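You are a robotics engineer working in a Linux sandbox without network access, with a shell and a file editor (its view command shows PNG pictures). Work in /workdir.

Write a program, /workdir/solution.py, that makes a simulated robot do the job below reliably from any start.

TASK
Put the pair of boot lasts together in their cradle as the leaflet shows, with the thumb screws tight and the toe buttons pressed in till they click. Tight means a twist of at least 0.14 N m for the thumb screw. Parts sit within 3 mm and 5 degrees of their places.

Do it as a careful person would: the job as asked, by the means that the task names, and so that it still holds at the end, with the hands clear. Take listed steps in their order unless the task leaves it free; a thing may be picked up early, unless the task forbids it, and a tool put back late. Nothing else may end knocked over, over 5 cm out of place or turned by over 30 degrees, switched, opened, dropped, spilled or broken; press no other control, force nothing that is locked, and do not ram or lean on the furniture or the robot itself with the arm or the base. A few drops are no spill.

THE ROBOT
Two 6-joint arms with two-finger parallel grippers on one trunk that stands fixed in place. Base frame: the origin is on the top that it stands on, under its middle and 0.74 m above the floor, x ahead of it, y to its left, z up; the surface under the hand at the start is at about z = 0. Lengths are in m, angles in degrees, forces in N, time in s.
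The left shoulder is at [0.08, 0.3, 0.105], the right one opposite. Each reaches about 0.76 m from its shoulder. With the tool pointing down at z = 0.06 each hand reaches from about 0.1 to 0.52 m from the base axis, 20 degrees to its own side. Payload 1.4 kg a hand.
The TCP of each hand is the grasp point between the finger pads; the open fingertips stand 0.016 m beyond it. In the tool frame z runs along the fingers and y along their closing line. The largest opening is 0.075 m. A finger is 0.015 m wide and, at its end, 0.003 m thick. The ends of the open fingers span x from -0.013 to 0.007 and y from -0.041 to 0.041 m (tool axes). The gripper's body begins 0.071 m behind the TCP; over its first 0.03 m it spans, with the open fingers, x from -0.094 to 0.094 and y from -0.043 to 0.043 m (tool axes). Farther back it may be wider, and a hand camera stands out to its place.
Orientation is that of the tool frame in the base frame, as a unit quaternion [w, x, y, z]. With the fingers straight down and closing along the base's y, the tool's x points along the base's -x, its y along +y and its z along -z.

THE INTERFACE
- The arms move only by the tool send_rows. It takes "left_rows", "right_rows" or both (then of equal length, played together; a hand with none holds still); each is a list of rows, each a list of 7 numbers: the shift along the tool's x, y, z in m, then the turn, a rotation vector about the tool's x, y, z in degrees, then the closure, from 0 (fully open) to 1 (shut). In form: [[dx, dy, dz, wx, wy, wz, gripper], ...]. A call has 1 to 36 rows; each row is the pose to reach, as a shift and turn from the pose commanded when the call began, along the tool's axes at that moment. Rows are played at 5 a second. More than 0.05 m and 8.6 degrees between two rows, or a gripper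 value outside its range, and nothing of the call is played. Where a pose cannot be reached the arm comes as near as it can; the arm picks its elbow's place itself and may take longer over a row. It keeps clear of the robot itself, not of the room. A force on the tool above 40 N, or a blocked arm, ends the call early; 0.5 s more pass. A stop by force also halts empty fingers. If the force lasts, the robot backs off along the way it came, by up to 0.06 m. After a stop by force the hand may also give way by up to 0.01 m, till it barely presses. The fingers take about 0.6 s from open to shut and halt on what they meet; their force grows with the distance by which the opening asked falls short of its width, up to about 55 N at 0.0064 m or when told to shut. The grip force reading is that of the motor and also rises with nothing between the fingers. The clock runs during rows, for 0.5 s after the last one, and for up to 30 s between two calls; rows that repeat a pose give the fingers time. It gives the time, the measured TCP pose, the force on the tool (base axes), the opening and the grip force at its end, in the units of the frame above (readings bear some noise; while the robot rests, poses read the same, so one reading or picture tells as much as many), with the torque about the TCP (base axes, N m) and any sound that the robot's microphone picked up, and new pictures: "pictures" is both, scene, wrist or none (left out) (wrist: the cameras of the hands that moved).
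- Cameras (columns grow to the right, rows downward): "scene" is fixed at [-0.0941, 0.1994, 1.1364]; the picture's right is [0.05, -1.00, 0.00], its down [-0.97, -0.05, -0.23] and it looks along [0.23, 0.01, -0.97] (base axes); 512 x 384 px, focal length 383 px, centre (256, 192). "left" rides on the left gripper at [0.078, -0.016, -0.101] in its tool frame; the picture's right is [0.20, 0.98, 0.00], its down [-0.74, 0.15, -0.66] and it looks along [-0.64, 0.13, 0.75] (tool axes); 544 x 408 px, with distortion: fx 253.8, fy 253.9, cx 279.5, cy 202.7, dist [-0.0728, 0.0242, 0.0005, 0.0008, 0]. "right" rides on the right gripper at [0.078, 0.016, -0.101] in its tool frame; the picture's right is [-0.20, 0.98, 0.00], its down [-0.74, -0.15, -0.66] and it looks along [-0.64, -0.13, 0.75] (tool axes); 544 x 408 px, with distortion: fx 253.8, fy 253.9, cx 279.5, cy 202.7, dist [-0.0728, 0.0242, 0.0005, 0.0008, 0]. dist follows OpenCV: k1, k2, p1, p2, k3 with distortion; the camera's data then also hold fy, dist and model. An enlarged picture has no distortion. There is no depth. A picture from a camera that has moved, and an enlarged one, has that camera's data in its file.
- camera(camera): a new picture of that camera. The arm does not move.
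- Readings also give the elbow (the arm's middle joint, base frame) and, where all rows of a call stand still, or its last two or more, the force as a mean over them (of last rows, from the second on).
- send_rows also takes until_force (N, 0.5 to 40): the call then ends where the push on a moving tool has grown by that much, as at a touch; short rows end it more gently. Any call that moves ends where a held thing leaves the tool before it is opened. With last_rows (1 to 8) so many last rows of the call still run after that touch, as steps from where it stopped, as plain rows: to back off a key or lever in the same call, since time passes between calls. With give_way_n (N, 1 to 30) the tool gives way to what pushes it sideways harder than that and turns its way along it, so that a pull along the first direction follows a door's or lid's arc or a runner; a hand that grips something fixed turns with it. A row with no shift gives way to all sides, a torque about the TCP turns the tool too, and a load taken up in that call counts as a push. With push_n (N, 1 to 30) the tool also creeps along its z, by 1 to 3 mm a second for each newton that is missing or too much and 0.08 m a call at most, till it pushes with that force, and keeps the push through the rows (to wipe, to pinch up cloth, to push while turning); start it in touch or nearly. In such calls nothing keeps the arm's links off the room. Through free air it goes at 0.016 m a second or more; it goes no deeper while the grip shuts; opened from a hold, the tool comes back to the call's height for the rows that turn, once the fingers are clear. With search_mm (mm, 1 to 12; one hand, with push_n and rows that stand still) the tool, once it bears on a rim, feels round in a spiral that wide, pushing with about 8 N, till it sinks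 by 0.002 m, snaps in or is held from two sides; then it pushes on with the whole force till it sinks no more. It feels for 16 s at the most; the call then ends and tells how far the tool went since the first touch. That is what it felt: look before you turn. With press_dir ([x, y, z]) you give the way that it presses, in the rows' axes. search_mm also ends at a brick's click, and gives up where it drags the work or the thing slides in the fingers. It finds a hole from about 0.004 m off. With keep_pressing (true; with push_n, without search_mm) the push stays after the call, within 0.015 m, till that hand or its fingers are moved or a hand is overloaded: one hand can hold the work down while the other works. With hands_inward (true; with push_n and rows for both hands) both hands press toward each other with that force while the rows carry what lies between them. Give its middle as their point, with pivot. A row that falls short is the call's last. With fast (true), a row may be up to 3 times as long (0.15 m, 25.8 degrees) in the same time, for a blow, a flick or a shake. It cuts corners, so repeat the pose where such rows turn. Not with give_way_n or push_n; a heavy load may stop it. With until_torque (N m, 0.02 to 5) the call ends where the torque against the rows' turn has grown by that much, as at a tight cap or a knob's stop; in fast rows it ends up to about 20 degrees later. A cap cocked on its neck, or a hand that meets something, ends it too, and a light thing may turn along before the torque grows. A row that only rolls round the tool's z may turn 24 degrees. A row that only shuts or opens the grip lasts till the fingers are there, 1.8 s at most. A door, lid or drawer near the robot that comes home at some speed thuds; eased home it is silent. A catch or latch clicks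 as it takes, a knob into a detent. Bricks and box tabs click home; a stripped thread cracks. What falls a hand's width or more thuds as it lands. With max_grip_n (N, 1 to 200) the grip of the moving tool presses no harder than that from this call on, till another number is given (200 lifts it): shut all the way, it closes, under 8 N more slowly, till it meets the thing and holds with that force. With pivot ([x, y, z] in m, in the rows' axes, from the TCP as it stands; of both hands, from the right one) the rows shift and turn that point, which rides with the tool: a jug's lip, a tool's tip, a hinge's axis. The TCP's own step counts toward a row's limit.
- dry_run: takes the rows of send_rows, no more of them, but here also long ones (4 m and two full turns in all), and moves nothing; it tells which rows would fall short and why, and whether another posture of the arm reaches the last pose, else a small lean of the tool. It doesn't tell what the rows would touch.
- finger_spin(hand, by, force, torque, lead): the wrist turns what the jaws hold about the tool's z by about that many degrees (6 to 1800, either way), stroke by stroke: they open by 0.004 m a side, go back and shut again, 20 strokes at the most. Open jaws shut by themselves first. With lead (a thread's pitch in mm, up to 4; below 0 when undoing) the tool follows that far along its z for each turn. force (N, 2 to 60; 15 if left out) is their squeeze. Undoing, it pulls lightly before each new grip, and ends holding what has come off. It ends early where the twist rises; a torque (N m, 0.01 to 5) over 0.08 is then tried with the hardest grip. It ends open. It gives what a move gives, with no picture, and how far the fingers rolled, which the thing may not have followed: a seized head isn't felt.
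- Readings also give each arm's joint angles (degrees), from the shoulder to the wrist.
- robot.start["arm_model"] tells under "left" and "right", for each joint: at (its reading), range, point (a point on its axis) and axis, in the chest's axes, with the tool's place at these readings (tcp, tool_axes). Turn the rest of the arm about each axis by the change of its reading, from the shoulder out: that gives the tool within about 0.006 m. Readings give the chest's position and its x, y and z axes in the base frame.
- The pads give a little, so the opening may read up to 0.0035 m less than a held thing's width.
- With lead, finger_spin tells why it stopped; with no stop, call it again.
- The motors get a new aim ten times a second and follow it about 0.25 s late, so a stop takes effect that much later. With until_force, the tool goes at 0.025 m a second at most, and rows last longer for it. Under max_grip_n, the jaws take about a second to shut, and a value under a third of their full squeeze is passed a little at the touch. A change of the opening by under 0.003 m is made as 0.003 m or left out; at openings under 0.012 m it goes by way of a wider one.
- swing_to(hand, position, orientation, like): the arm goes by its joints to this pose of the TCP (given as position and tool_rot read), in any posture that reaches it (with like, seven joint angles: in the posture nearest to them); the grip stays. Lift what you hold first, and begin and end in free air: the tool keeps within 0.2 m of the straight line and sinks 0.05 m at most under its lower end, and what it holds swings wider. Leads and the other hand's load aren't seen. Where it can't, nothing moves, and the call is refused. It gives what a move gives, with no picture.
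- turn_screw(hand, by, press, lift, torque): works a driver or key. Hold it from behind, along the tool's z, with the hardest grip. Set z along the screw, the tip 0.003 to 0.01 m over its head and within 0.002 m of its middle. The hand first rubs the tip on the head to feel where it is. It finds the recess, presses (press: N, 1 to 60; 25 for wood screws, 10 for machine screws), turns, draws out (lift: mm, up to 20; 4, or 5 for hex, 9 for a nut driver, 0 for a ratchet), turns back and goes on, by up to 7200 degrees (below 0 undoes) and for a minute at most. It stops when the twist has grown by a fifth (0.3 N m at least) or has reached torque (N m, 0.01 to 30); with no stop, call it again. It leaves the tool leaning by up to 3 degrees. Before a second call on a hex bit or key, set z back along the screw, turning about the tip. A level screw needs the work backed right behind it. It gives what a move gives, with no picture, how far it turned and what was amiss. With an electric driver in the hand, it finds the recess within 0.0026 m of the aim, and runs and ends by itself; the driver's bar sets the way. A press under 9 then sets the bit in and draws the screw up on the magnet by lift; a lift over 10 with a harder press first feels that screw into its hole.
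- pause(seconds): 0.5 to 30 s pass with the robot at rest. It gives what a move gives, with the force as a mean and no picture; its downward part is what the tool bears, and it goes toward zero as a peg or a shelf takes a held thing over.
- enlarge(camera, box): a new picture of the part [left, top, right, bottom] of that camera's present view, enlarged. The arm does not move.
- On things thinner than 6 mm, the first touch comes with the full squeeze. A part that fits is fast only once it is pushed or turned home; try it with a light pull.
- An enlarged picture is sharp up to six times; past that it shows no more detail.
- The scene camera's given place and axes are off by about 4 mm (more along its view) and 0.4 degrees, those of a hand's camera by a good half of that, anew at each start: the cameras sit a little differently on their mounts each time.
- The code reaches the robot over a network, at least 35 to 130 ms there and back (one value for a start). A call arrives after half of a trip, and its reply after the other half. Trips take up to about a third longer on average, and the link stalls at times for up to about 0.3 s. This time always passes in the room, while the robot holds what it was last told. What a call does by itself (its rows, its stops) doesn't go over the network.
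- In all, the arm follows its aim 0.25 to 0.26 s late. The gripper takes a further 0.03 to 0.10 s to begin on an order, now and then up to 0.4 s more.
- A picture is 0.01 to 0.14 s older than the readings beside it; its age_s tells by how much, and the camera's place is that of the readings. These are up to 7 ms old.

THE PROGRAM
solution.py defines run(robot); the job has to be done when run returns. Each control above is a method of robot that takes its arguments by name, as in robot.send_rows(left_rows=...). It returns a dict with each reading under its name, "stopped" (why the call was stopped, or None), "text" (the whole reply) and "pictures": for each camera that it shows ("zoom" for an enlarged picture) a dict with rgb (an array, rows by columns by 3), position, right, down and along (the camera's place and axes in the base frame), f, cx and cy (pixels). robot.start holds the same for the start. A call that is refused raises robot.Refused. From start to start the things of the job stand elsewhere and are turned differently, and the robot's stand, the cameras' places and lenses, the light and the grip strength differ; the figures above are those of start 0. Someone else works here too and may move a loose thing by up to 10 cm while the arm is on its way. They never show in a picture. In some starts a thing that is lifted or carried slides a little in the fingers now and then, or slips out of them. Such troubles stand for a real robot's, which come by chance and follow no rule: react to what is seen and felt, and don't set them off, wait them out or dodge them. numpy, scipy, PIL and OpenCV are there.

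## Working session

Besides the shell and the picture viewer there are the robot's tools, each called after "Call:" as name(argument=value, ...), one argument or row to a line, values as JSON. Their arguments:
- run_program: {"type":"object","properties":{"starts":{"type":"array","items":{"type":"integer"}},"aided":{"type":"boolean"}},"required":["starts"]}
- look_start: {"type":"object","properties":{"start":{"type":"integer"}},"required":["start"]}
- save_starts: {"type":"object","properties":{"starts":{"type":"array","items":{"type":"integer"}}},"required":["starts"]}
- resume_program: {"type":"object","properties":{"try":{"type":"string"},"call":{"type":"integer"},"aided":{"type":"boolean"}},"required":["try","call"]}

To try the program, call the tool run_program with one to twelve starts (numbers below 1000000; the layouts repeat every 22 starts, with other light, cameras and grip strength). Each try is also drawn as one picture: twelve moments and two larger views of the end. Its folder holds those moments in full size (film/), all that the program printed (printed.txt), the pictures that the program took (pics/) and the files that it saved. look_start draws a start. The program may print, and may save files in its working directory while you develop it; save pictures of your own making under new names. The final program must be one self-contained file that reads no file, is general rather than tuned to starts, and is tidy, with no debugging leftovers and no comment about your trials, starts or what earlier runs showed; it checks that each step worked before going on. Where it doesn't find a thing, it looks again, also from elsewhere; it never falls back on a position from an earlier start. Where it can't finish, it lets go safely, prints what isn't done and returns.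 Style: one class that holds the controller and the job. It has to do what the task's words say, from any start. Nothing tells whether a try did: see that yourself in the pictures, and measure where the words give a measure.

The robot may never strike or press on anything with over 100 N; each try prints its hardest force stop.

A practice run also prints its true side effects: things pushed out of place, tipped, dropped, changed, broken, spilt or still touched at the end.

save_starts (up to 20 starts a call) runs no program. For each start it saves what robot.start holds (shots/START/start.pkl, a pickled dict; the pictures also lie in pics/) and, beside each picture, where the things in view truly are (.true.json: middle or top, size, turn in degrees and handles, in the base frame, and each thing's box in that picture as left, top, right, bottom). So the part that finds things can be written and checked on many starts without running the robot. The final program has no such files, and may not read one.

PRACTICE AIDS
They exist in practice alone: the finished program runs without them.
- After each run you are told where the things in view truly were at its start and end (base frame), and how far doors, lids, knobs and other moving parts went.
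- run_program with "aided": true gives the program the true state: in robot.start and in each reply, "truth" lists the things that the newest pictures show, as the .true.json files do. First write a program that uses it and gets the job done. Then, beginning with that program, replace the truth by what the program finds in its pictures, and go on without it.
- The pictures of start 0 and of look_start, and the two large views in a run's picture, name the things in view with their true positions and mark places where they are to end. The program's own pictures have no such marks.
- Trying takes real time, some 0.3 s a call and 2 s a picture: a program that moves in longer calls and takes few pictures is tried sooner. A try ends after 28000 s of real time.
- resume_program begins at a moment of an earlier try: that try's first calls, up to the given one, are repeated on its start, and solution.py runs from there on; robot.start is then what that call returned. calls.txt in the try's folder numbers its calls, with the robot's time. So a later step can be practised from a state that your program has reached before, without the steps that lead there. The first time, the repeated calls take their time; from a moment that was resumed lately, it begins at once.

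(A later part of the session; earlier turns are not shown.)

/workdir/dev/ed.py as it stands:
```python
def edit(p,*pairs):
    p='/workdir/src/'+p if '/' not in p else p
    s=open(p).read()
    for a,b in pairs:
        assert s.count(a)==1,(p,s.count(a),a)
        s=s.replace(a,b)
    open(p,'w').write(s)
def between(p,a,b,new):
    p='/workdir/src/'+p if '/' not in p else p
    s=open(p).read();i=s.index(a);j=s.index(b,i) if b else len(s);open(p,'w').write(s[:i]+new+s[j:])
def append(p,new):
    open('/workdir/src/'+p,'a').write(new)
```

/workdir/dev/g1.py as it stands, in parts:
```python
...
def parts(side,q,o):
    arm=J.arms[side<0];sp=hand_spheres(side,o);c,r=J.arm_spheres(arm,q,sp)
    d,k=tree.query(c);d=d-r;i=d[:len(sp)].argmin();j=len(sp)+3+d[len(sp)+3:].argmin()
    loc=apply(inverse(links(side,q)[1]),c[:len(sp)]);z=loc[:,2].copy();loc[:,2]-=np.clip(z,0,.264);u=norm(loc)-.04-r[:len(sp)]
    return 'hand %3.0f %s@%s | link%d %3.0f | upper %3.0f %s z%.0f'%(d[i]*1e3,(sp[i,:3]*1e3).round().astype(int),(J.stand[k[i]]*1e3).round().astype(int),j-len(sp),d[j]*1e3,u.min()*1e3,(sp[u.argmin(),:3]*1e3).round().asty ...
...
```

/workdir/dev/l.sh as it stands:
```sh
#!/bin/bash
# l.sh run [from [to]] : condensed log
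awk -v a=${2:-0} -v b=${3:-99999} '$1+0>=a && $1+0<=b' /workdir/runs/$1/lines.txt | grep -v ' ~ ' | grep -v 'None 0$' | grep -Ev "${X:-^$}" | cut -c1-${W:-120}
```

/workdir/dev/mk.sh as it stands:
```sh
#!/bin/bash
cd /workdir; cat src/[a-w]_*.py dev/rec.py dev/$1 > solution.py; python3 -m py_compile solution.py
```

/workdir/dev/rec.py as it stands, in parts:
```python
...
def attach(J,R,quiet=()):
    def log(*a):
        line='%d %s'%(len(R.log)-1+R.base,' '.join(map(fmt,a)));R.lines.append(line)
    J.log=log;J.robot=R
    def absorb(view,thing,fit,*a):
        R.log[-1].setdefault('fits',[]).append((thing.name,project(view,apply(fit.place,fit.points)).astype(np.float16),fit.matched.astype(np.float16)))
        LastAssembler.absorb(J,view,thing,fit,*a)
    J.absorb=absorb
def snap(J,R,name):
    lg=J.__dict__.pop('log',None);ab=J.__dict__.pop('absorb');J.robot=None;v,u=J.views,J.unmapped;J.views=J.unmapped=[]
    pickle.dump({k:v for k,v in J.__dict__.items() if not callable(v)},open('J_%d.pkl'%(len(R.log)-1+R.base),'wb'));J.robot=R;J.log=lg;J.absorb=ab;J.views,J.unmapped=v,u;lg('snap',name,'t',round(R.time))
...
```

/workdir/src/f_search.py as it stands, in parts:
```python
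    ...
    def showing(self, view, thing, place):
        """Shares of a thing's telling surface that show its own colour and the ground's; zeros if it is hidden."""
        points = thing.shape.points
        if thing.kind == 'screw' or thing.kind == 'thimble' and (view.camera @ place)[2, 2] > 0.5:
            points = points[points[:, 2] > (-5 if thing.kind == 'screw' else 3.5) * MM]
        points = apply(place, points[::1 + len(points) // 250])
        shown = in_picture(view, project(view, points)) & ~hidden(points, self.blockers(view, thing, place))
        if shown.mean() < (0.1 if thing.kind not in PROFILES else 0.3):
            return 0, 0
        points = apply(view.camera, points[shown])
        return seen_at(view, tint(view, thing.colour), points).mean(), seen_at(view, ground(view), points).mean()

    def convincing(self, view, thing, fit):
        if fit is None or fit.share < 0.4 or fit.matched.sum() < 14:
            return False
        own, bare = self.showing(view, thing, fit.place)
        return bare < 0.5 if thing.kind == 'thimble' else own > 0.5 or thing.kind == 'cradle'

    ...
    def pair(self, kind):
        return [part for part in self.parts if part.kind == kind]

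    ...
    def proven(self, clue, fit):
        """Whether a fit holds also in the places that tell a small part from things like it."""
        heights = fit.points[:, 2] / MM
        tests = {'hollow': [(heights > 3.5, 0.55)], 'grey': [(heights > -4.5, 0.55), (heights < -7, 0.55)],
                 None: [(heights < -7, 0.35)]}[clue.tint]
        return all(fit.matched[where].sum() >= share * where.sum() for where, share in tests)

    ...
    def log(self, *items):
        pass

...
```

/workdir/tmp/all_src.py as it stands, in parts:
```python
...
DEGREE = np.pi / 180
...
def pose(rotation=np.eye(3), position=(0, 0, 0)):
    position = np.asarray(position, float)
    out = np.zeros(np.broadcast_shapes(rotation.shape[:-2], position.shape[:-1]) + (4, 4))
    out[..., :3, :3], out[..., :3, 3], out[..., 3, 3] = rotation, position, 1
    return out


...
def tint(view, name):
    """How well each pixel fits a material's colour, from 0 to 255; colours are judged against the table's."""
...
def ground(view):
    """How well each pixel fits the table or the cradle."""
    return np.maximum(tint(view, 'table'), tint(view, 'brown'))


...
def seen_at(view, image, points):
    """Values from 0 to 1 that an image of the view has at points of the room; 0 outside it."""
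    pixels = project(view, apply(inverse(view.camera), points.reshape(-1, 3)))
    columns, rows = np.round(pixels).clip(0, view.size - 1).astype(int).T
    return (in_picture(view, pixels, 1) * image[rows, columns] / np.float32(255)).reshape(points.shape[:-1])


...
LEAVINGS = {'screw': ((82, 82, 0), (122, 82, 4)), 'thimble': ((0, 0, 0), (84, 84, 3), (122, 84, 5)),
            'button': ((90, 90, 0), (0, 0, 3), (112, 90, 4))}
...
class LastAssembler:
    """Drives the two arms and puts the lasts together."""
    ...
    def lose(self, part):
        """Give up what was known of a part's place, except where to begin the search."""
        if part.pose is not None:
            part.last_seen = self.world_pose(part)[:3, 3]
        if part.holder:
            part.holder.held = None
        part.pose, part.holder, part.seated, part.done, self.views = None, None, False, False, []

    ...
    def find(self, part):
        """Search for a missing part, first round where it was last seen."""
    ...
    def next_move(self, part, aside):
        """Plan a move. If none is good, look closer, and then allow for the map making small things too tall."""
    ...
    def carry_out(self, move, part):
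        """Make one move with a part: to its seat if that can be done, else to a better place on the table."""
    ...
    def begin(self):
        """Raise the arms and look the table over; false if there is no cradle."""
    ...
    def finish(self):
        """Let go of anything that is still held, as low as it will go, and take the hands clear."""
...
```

View /workdir/tmp/m.png

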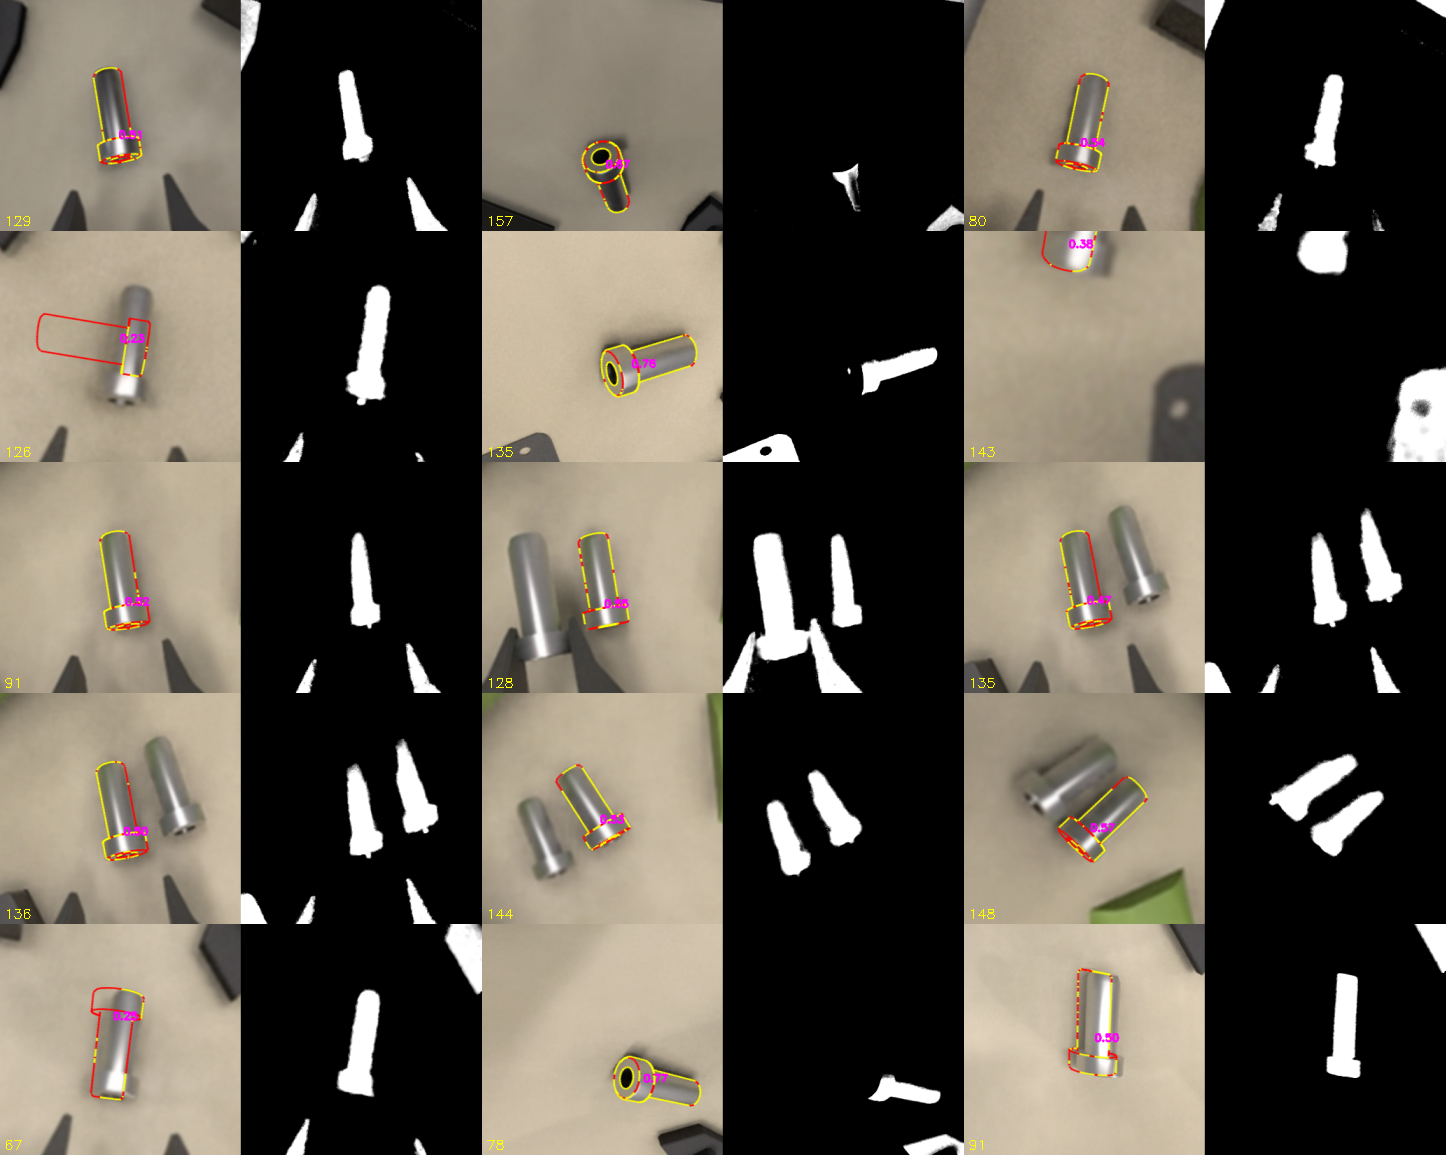

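```bash
cd /workdir/dev; cat > e.py <<'EOF'
from ed import *
edit('f_search.py',
("""        return seen_at(view, tint(view, thing.colour), points).mean(), seen_at(view, ground(view), points).mean()
""","""        own = tint(view, 'grey' if thing.kind == 'thimble' else thing.colour)
        return seen_at(view, own, points).mean(), seen_at(view, ground(view), points).mean()
"""),
("return bare < 0.5 if thing.kind == 'thimble' else","return bare < 0.5 or own > 0.2 if thing.kind == 'thimble' else"),
("(heights > -4.5, 0.55), (heights < -7, 0.55)","(heights > -4.5, 0.48), (heights < -7, 0.55)"))
EOF
python3 e.py
cat > x10.py <<'EOF'
def go(R):
    J=LastAssembler(R);attach(J,R);R.limit=900
    J.begin();snap(J,R,'begin')
    real=dict(LEAVINGS)
    def force(p,way):
        if p.pose is None and not J.find(p):return False
        LEAVINGS[p.kind]=(way,)
        m=J.next_move(p,True);LEAVINGS.update(real)
        J.log('force',p.name,way,m and m.cost)
        if m:J.carry_out(m,p)
        return bool(m)
    def normal(p):
        for _ in range(3):
            if p.pose is None and not J.find(p):return
            J.log('lies',p.name,np.arccos(p.pose[2,2])/DEGREE)
            if p.pose[2,2]>-.5:return
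            m=J.next_move(p,True)
            J.log('move',p.name,m and (m.cost,m.hold.opening,np.arccos(m.leaving.places[0,2,2])/DEGREE))
            if not m:return
            J.carry_out(m,p)
    p=J.pair('thimble')[0]
    force(p,(84,84,0)) and (force(p,(180,180,0)) or force(p,(160,180,0)));J.lose(p);snap(J,R,'th');normal(p);force(p,(0,0,0))
    p=J.pair('screw')[1]
    force(p,(180,180,0)) or force(p,(162,180,0));J.lose(p);snap(J,R,'sc');normal(p)
    p=J.parts[11];normal(p)
    J.finish()
EOF
./mk.sh x10.py
```

```text
(no output)
```

Call:
run_program(
  starts=[4,11],
  aided=true,
)

```text
start 4: the program ran to its end; ended at 553 s after 305 calls; force stops 0; side effects: none; picture: runs/029_start4/film.png
truly, at the start (base frame, m): left forepart middle [0.188, 0.103, 0.031], turned -37.0 degrees; left heel part middle [0.417, 0.086, 0.049], turned -177.0 degrees; left instep block middle [0.456, -0.057, 0.024], turned -178.0 degrees; steel thimble middle [0.316, 0.07, 0.021], turned -19.0 degrees; right forepart middle [0.114, 0.487, 0.031], turned 59.0 degrees; right heel part middle [0.376, 0.471, 0.049], turned -160.0 degrees; right instep block middle [0.455, 0.619, 0.024], turned 176.0 degrees; steel thimble middle [0.129, 0.611, 0.021], turned -69.0 degrees; thumb screw middle [0.405, 0.159, 0.015], turned -61.0 degrees; red toe button middle [0.217, -0.11, 0.007], turned 79.0 degrees; thumb screw middle [0.305, 0.559, 0.007], turned 57.0 degrees; blue toe button middle [0.307, 0.416, 0.01], turned -147.0 degrees; brass size insert middle [0.385, -0.235, 0.008], turned -90.0 degrees; thumb nut middle [0.468, -0.218, 0.027], turned 90.0 degrees; black tread block middle [0.301, -0.235, 0.01], turned -97.0 degrees; guide pin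 middle [0.468, -0.158, 0.027], turned 90.0 degrees
truly, at the end (base frame, m): left forepart middle [0.188, 0.103, 0.031], turned -37.0 degrees; left heel part middle [0.417, 0.086, 0.049], turned -177.0 degrees; left instep block middle [0.456, -0.057, 0.024], turned -178.0 degrees; steel thimble middle [0.316, 0.07, 0.021], turned -19.0 degrees; right forepart middle [0.114, 0.487, 0.031], turned 59.0 degrees; right heel part middle [0.376, 0.471, 0.049], turned -161.0 degrees; right instep block middle [0.455, 0.619, 0.024], turned 176.0 degrees; steel thimble middle [0.237, 0.488, 0.009], turned -118.0 degrees; thumb screw middle [0.405, 0.159, 0.015], turned -61.0 degrees; red toe button middle [0.217, -0.11, 0.007], turned 79.0 degrees; thumb screw middle [0.305, 0.559, 0.007], turned 57.0 degrees; blue toe button middle [0.145, -0.071, 0.007], turned -60.0 degrees; thumb nut middle [0.468, -0.218, 0.027], turned 90.0 degrees; guide pin middle [0.468, -0.158, 0.027], turned 90.0 degrees; brass size insert middle [0.385, -0.235, 0.008], turned -90.0 degrees; black tread block middle [0.386, -0.151, 0.01], turned -101.0 degrees

start 11: the program ran to its end; ended at 374 s after 192 calls; force stops 0; side effects: none; picture: runs/029_start11/film.png
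truly, at the start (base frame, m): left forepart middle [0.252, 0.08, 0.031], turned -177.0 degrees; left heel part middle [0.417, 0.086, 0.049], turned -177.0 degrees; left instep block middle [0.467, -0.043, 0.024], turned -173.0 degrees; steel thimble middle [0.341, 0.235, 0.026], turned -139.0 degrees; right forepart middle [0.067, 0.556, 0.031], turned -45.0 degrees; right heel part middle [0.307, 0.453, 0.049], turned -178.0 degrees; right instep block middle [0.413, 0.558, 0.024], turned -173.0 degrees; steel thimble middle [0.184, 0.479, 0.021], turned 153.0 degrees; thumb screw middle [0.074, 0.135, 0.007], turned 164.0 degrees; red toe button middle [0.374, 0.15, 0.007], turned -43.0 degrees; thumb screw middle [0.442, 0.639, 0.008], turned -19.0 degrees; blue toe button middle [0.306, 0.36, 0.012], turned 113.0 degrees; brass size insert middle [0.385, -0.235, 0.008], turned -90.0 degrees; thumb nut middle [0.468, -0.218, 0.027], turned 90.0 degrees; black tread block middle [0.301, -0.235, 0.01], turned -97.0 degrees; guide pin middle [0.468, -0.158, 0.027], turned 90.0 degrees
truly, at the end (base frame, m): left forepart middle [0.252, 0.08, 0.031], turned -177.0 degrees; left heel part middle [0.417, 0.086, 0.049], turned -177.0 degrees; left instep block middle [0.467, -0.043, 0.024], turned -173.0 degrees; steel thimble middle [0.147, 0.003, 0.009], turned 120.0 degrees; right forepart middle [0.067, 0.556, 0.031], turned -45.0 degrees; right heel part middle [0.307, 0.453, 0.049], turned -178.0 degrees; right instep block middle [0.413, 0.558, 0.024], turned -173.0 degrees; steel thimble middle [0.184, 0.479, 0.021], turned 153.0 degrees; thumb screw middle [0.074, 0.135, 0.007], turned 164.0 degrees; thumb screw middle [0.442, 0.639, 0.008], turned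 -19.0 degrees; thumb nut middle [0.468, -0.218, 0.027], turned 90.0 degrees; leaflet middle [0.597, 0.28, 0.133], turned -90.0 degrees; brass size insert middle [0.385, -0.235, 0.008], turned -90.0 degrees; black tread block middle [0.301, -0.235, 0.01], turned -97.0 degrees; black tread block middle [0.386, -0.151, 0.01], turned -101.0 degrees; orange tread block middle [0.3, -0.15, 0.01], turned -43.0 degrees
```

```bash
cd /workdir/dev; for s in 4 11; do echo == $s;  X='fore|heel|instep' W=100 ./l.sh 029_start$s 40 | head -60; done;
```

```text
== 4
94 snap begin t 150
96 force left thimble (84 84 0) 4.93
108 closed left thimble 0.0196 [-0.0006 -0.0004 -0.0005 -0.0019 0.0049 0.0006]
111 in hand [0.04 -0.32 0.06 0.02 -0.68 0.03]
135 force left thimble (180 180 0) None
147 force left thimble (160 180 0) 37.3
159 closed left thimble 0.0112 [-0.0013 0.0078 -0.0029 -0.0082 -0.0028 0.0022]
162 in hand [0.1 8.3 -2.9 1.6 -2.1 0.1]
172 snap th t 281
182 left thimble grey [0.14 0.64 0.01] 0.75 1
182 lies left thimble 180
182 move left thimble (11.8 24 122)
193 closed left thimble 0.0124 [0.0004 0.0004 0.0003 -0.0017 0.0013 0.0011]
196 in hand [0.36 0.52 -0.46 1.24 -0.39 0.06]
207 left thimble grey [0.32 0.55 0.01] 0.76 1
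207 lies left thimble 84.6
213 left thimble grey [0.25 0.48 0.01] 0.83 1
222 force left thimble (0 0 0) None
234 force right screw (180 180 0) None
246 force right screw (162 180 0) 38.5
258 closed right screw 0 [0.02 0.01 0.01 -0.01 -0.04 0.06]
260 snap sc t 463
265 right screw None [0.28 0.56 0.01] 0.79 2
265 lies right screw 81.6
265 lies right button 180
277 move right button (20.4 19.5 112)
288 closed right button 0.0124 [-0.0005 -0.0003 0.0006 0.0040 -0.0014 0.0001]
291 in hand [-0.93 -0.52 0.72 0.10 -0.22 0.00]
303 right button None [0.15 -0.07 0.01] 0.48 4
303 lies right button 90
== 11
44 closed left thimble 0.0185 [0.0011 -0.0008 0.0020 0.0012 -0.0113 -0.0045]
47 in hand [1.0 -0.2 2.7 -0.1 0.0 -0.3]
78 force left thimble (180 180 0) None
90 force left thimble (160 180 0) 34.6
101 closed left thimble 0.0185 [-0.0007 0.0001 0.0004 -0.0003 -0.0010 0.0010]
104 in hand [-0.9 0.4 -1.6 -0.1 -0.6 0.1]
114 snap th t 215
123 left thimble grey [0.15 -0.01 0.01] 0.63 1
123 lies left thimble 180
123 move left thimble (11.8 24 122)
134 closed left thimble 0.0125 [0.0004 -0.0001 -0.0004 0.0015 -0.0025 -0.0010]
137 in hand [-0.06 -0.18 -0.57 0.33 0.18 -0.06]
149 left thimble grey [0.15 0.01 0.01] 0.75 1
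149 lies left thimble 84.5
162 force left thimble (0 0 0) None
174 force right screw (180 180 0) None
186 force right screw (162 180 0) None
186 snap sc t 356
190 right screw None [0.43 0.65 0.01] 0.75 3
190 lies right screw 81.7
190 lies right button 90.1
```

```bash
cd /workdir; wc -l src/*.py; ls runs | tail -20; ls dev; cat dev/mk.sh dev/rec.py dev/x8.py
```

```text
   186 src/a_kin.py
   289 src/b_shapes.py
   290 src/c_vision.py
    99 src/c_wgrasp.py
   246 src/d_state.py
   240 src/e_motion.py
   404 src/f_search.py
   125 src/g_plan.py
   387 src/h_handle.py
   162 src/i_job.py
  2428 total
023_start18
023_start2
023_start3
024_start3
025_start0
025_start2
025_start5
025_start6
026_start2
026_start5
027_start0
027_start17
027_start2
027_start5
028_start1
028_start11
028_start4
028_start9
029_start11
029_start4
base.py
c.py
cal1.pkl
cal1.py
cal2.py
cal3.pkl
cal3.py
data.py
e.py
e1.py
e2.py
e3.py
e4.py
e5.py
e6.py
e7.py
ed.py
fit1.pkl
fit1.py
g1.py
g2.py
g3.py
g4.py
kin.py
l.sh
lay.py
lib.py
mk.sh
mock.py
rec.py
shapes.py
show.py
t.py
t10.py
t11.py
t12.py
t13.py
t14.py
t15.py
t16.py
t17.py
t18.py
t2.py
t3.py
t4.py
t5.py
t6.py
t7.py
t8.py
t9.py
tm.py
tm2.py
tr.py
v.py
vis0.py
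x1.py
x10.py
x2.py
x3.py
x4.py
x5.py
x6.py
x7.py
x8.py
x9.py
#!/bin/bash
cd /workdir; cat src/[a-w]_*.py dev/rec.py dev/$1 > solution.py; python3 -m py_compile solution.py


import pickle, time
np.set_printoptions(precision=3,suppress=True,linewidth=170)
class Rec:
    "logs all calls"
    def __init__(s,robot):
        s.r=robot;s.start=robot.start;s.Refused=robot.Refused;s.log=[];s.tag='';s.truth={};s.lines=[];s.base=0;s.limit=1500;s.time=0;s.add('start',{},robot.start)
    def add(s,n,kw,r):
        for th in r.get('truth') or []:
            key=[k for k,t in s.truth.items() if t['name']==th['name'] and (np.linalg.norm(np.subtract(t['centre'],th['centre']))<.01 or th['name'] not in('thumb screw','steel thimble','leaflet','black tread block'))]
            s.truth[key[0] if key else len(s.truth)]=th
        e=dict(r);e['call']=n;e['kw']=kw;e['tag']=s.tag;e.pop('arm_model',None)
        e['pictures']={k:{**p,'rgb':cv2.imencode('.png',p['rgb'])[1]} for k,p in (r.get('pictures') or {}).items()}
        s.log.append(e);s.time=r.get('time',s.time)
    def dry_run(s,**kw):
        r=s.r.dry_run(**kw);s.log.append({'call':'dry_run','kw':{},'pictures':{},'text':r['text']});return r
    def __getattr__(s,n):
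        def f(**kw):
            if s.time>s.limit:raise SystemExit('time limit')
            r=getattr(s.r,n)(**kw);s.add(n,kw,r)
            if (r.get('stopped') or 'out of reach' in r['text']) and 'until_torque' not in kw:s.stops=s.__dict__.get('stops',0)+1;s.stops<6 and print('STOP',len(s.log)-1,s.tag,r.get('stopped'),[l[:150] for l in r['text'].split('\n') if 'reach' in l][:1])
            return r
        return f
    def save(s): pickle.dump((s.log,list(s.truth.values())),open('log.pkl','wb'));open('lines.txt','w').write('\n'.join(s.lines)+'\n')
def run(robot):
    R=Rec(robot)
    try: go(R)
    except SystemExit as e:print(e)
    finally: R.save()
def fmt(a):
    if isinstance(a,np.ndarray):return '['+' '.join('%.1f'%x if abs(a).max()>1.5 else '%.2f'%x if abs(a).max()>.03 else '%.4f'%x for x in a.ravel())+']'
    if isinstance(a,(float,np.floating)):return '%.3g'%a
    if isinstance(a,(tuple,list)):return '('+' '.join(map(fmt,a))+')'
    return str(a)
def attach(J,R,quiet=()):
    def log(*a):
        line='%d %s'%(len(R.log)-1+R.base,' '.join(map(fmt,a)));R.lines.append(line)
    J.log=log;J.robot=R
    def absorb(view,thing,fit,*a):
        R.log[-1].setdefault('fits',[]).append((thing.name,project(view,apply(fit.place,fit.points)).astype(np.float16),fit.matched.astype(np.float16)))
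        LastAssembler.absorb(J,view,thing,fit,*a)
    J.absorb=absorb
def snap(J,R,name):
    lg=J.__dict__.pop('log',None);ab=J.__dict__.pop('absorb');J.robot=None;v,u=J.views,J.unmapped;J.views=J.unmapped=[]
    pickle.dump({k:v for k,v in J.__dict__.items() if not callable(v)},open('J_%d.pkl'%(len(R.log)-1+R.base),'wb'));J.robot=R;J.log=lg;J.absorb=ab;J.views,J.unmapped=v,u;lg('snap',name,'t',round(R.time))
def restore(R,path):
    J=LastAssembler(R);fresh=J.parts;J.__dict__.update(pickle.load(open(path,'rb')));R.base=int(path.split('_')[-1][:-4]);J.views=[];J.unmapped=[]
    for p,f in zip(J.parts,fresh):p.shape,p.holds=f.shape,f.holds;p.cover=J.parts[4+(p.side<0)];p.__dict__.setdefault('last_seen',None)
    for a in J.arms:a.__dict__.setdefault('barred',[])
    attach(J,R);return J
def go(R):
    J=LastAssembler(R);attach(J,R)
    complete=J.complete
    def c(p):complete(p);snap(J,R,p.name)
    J.complete=c
    J.work()
```

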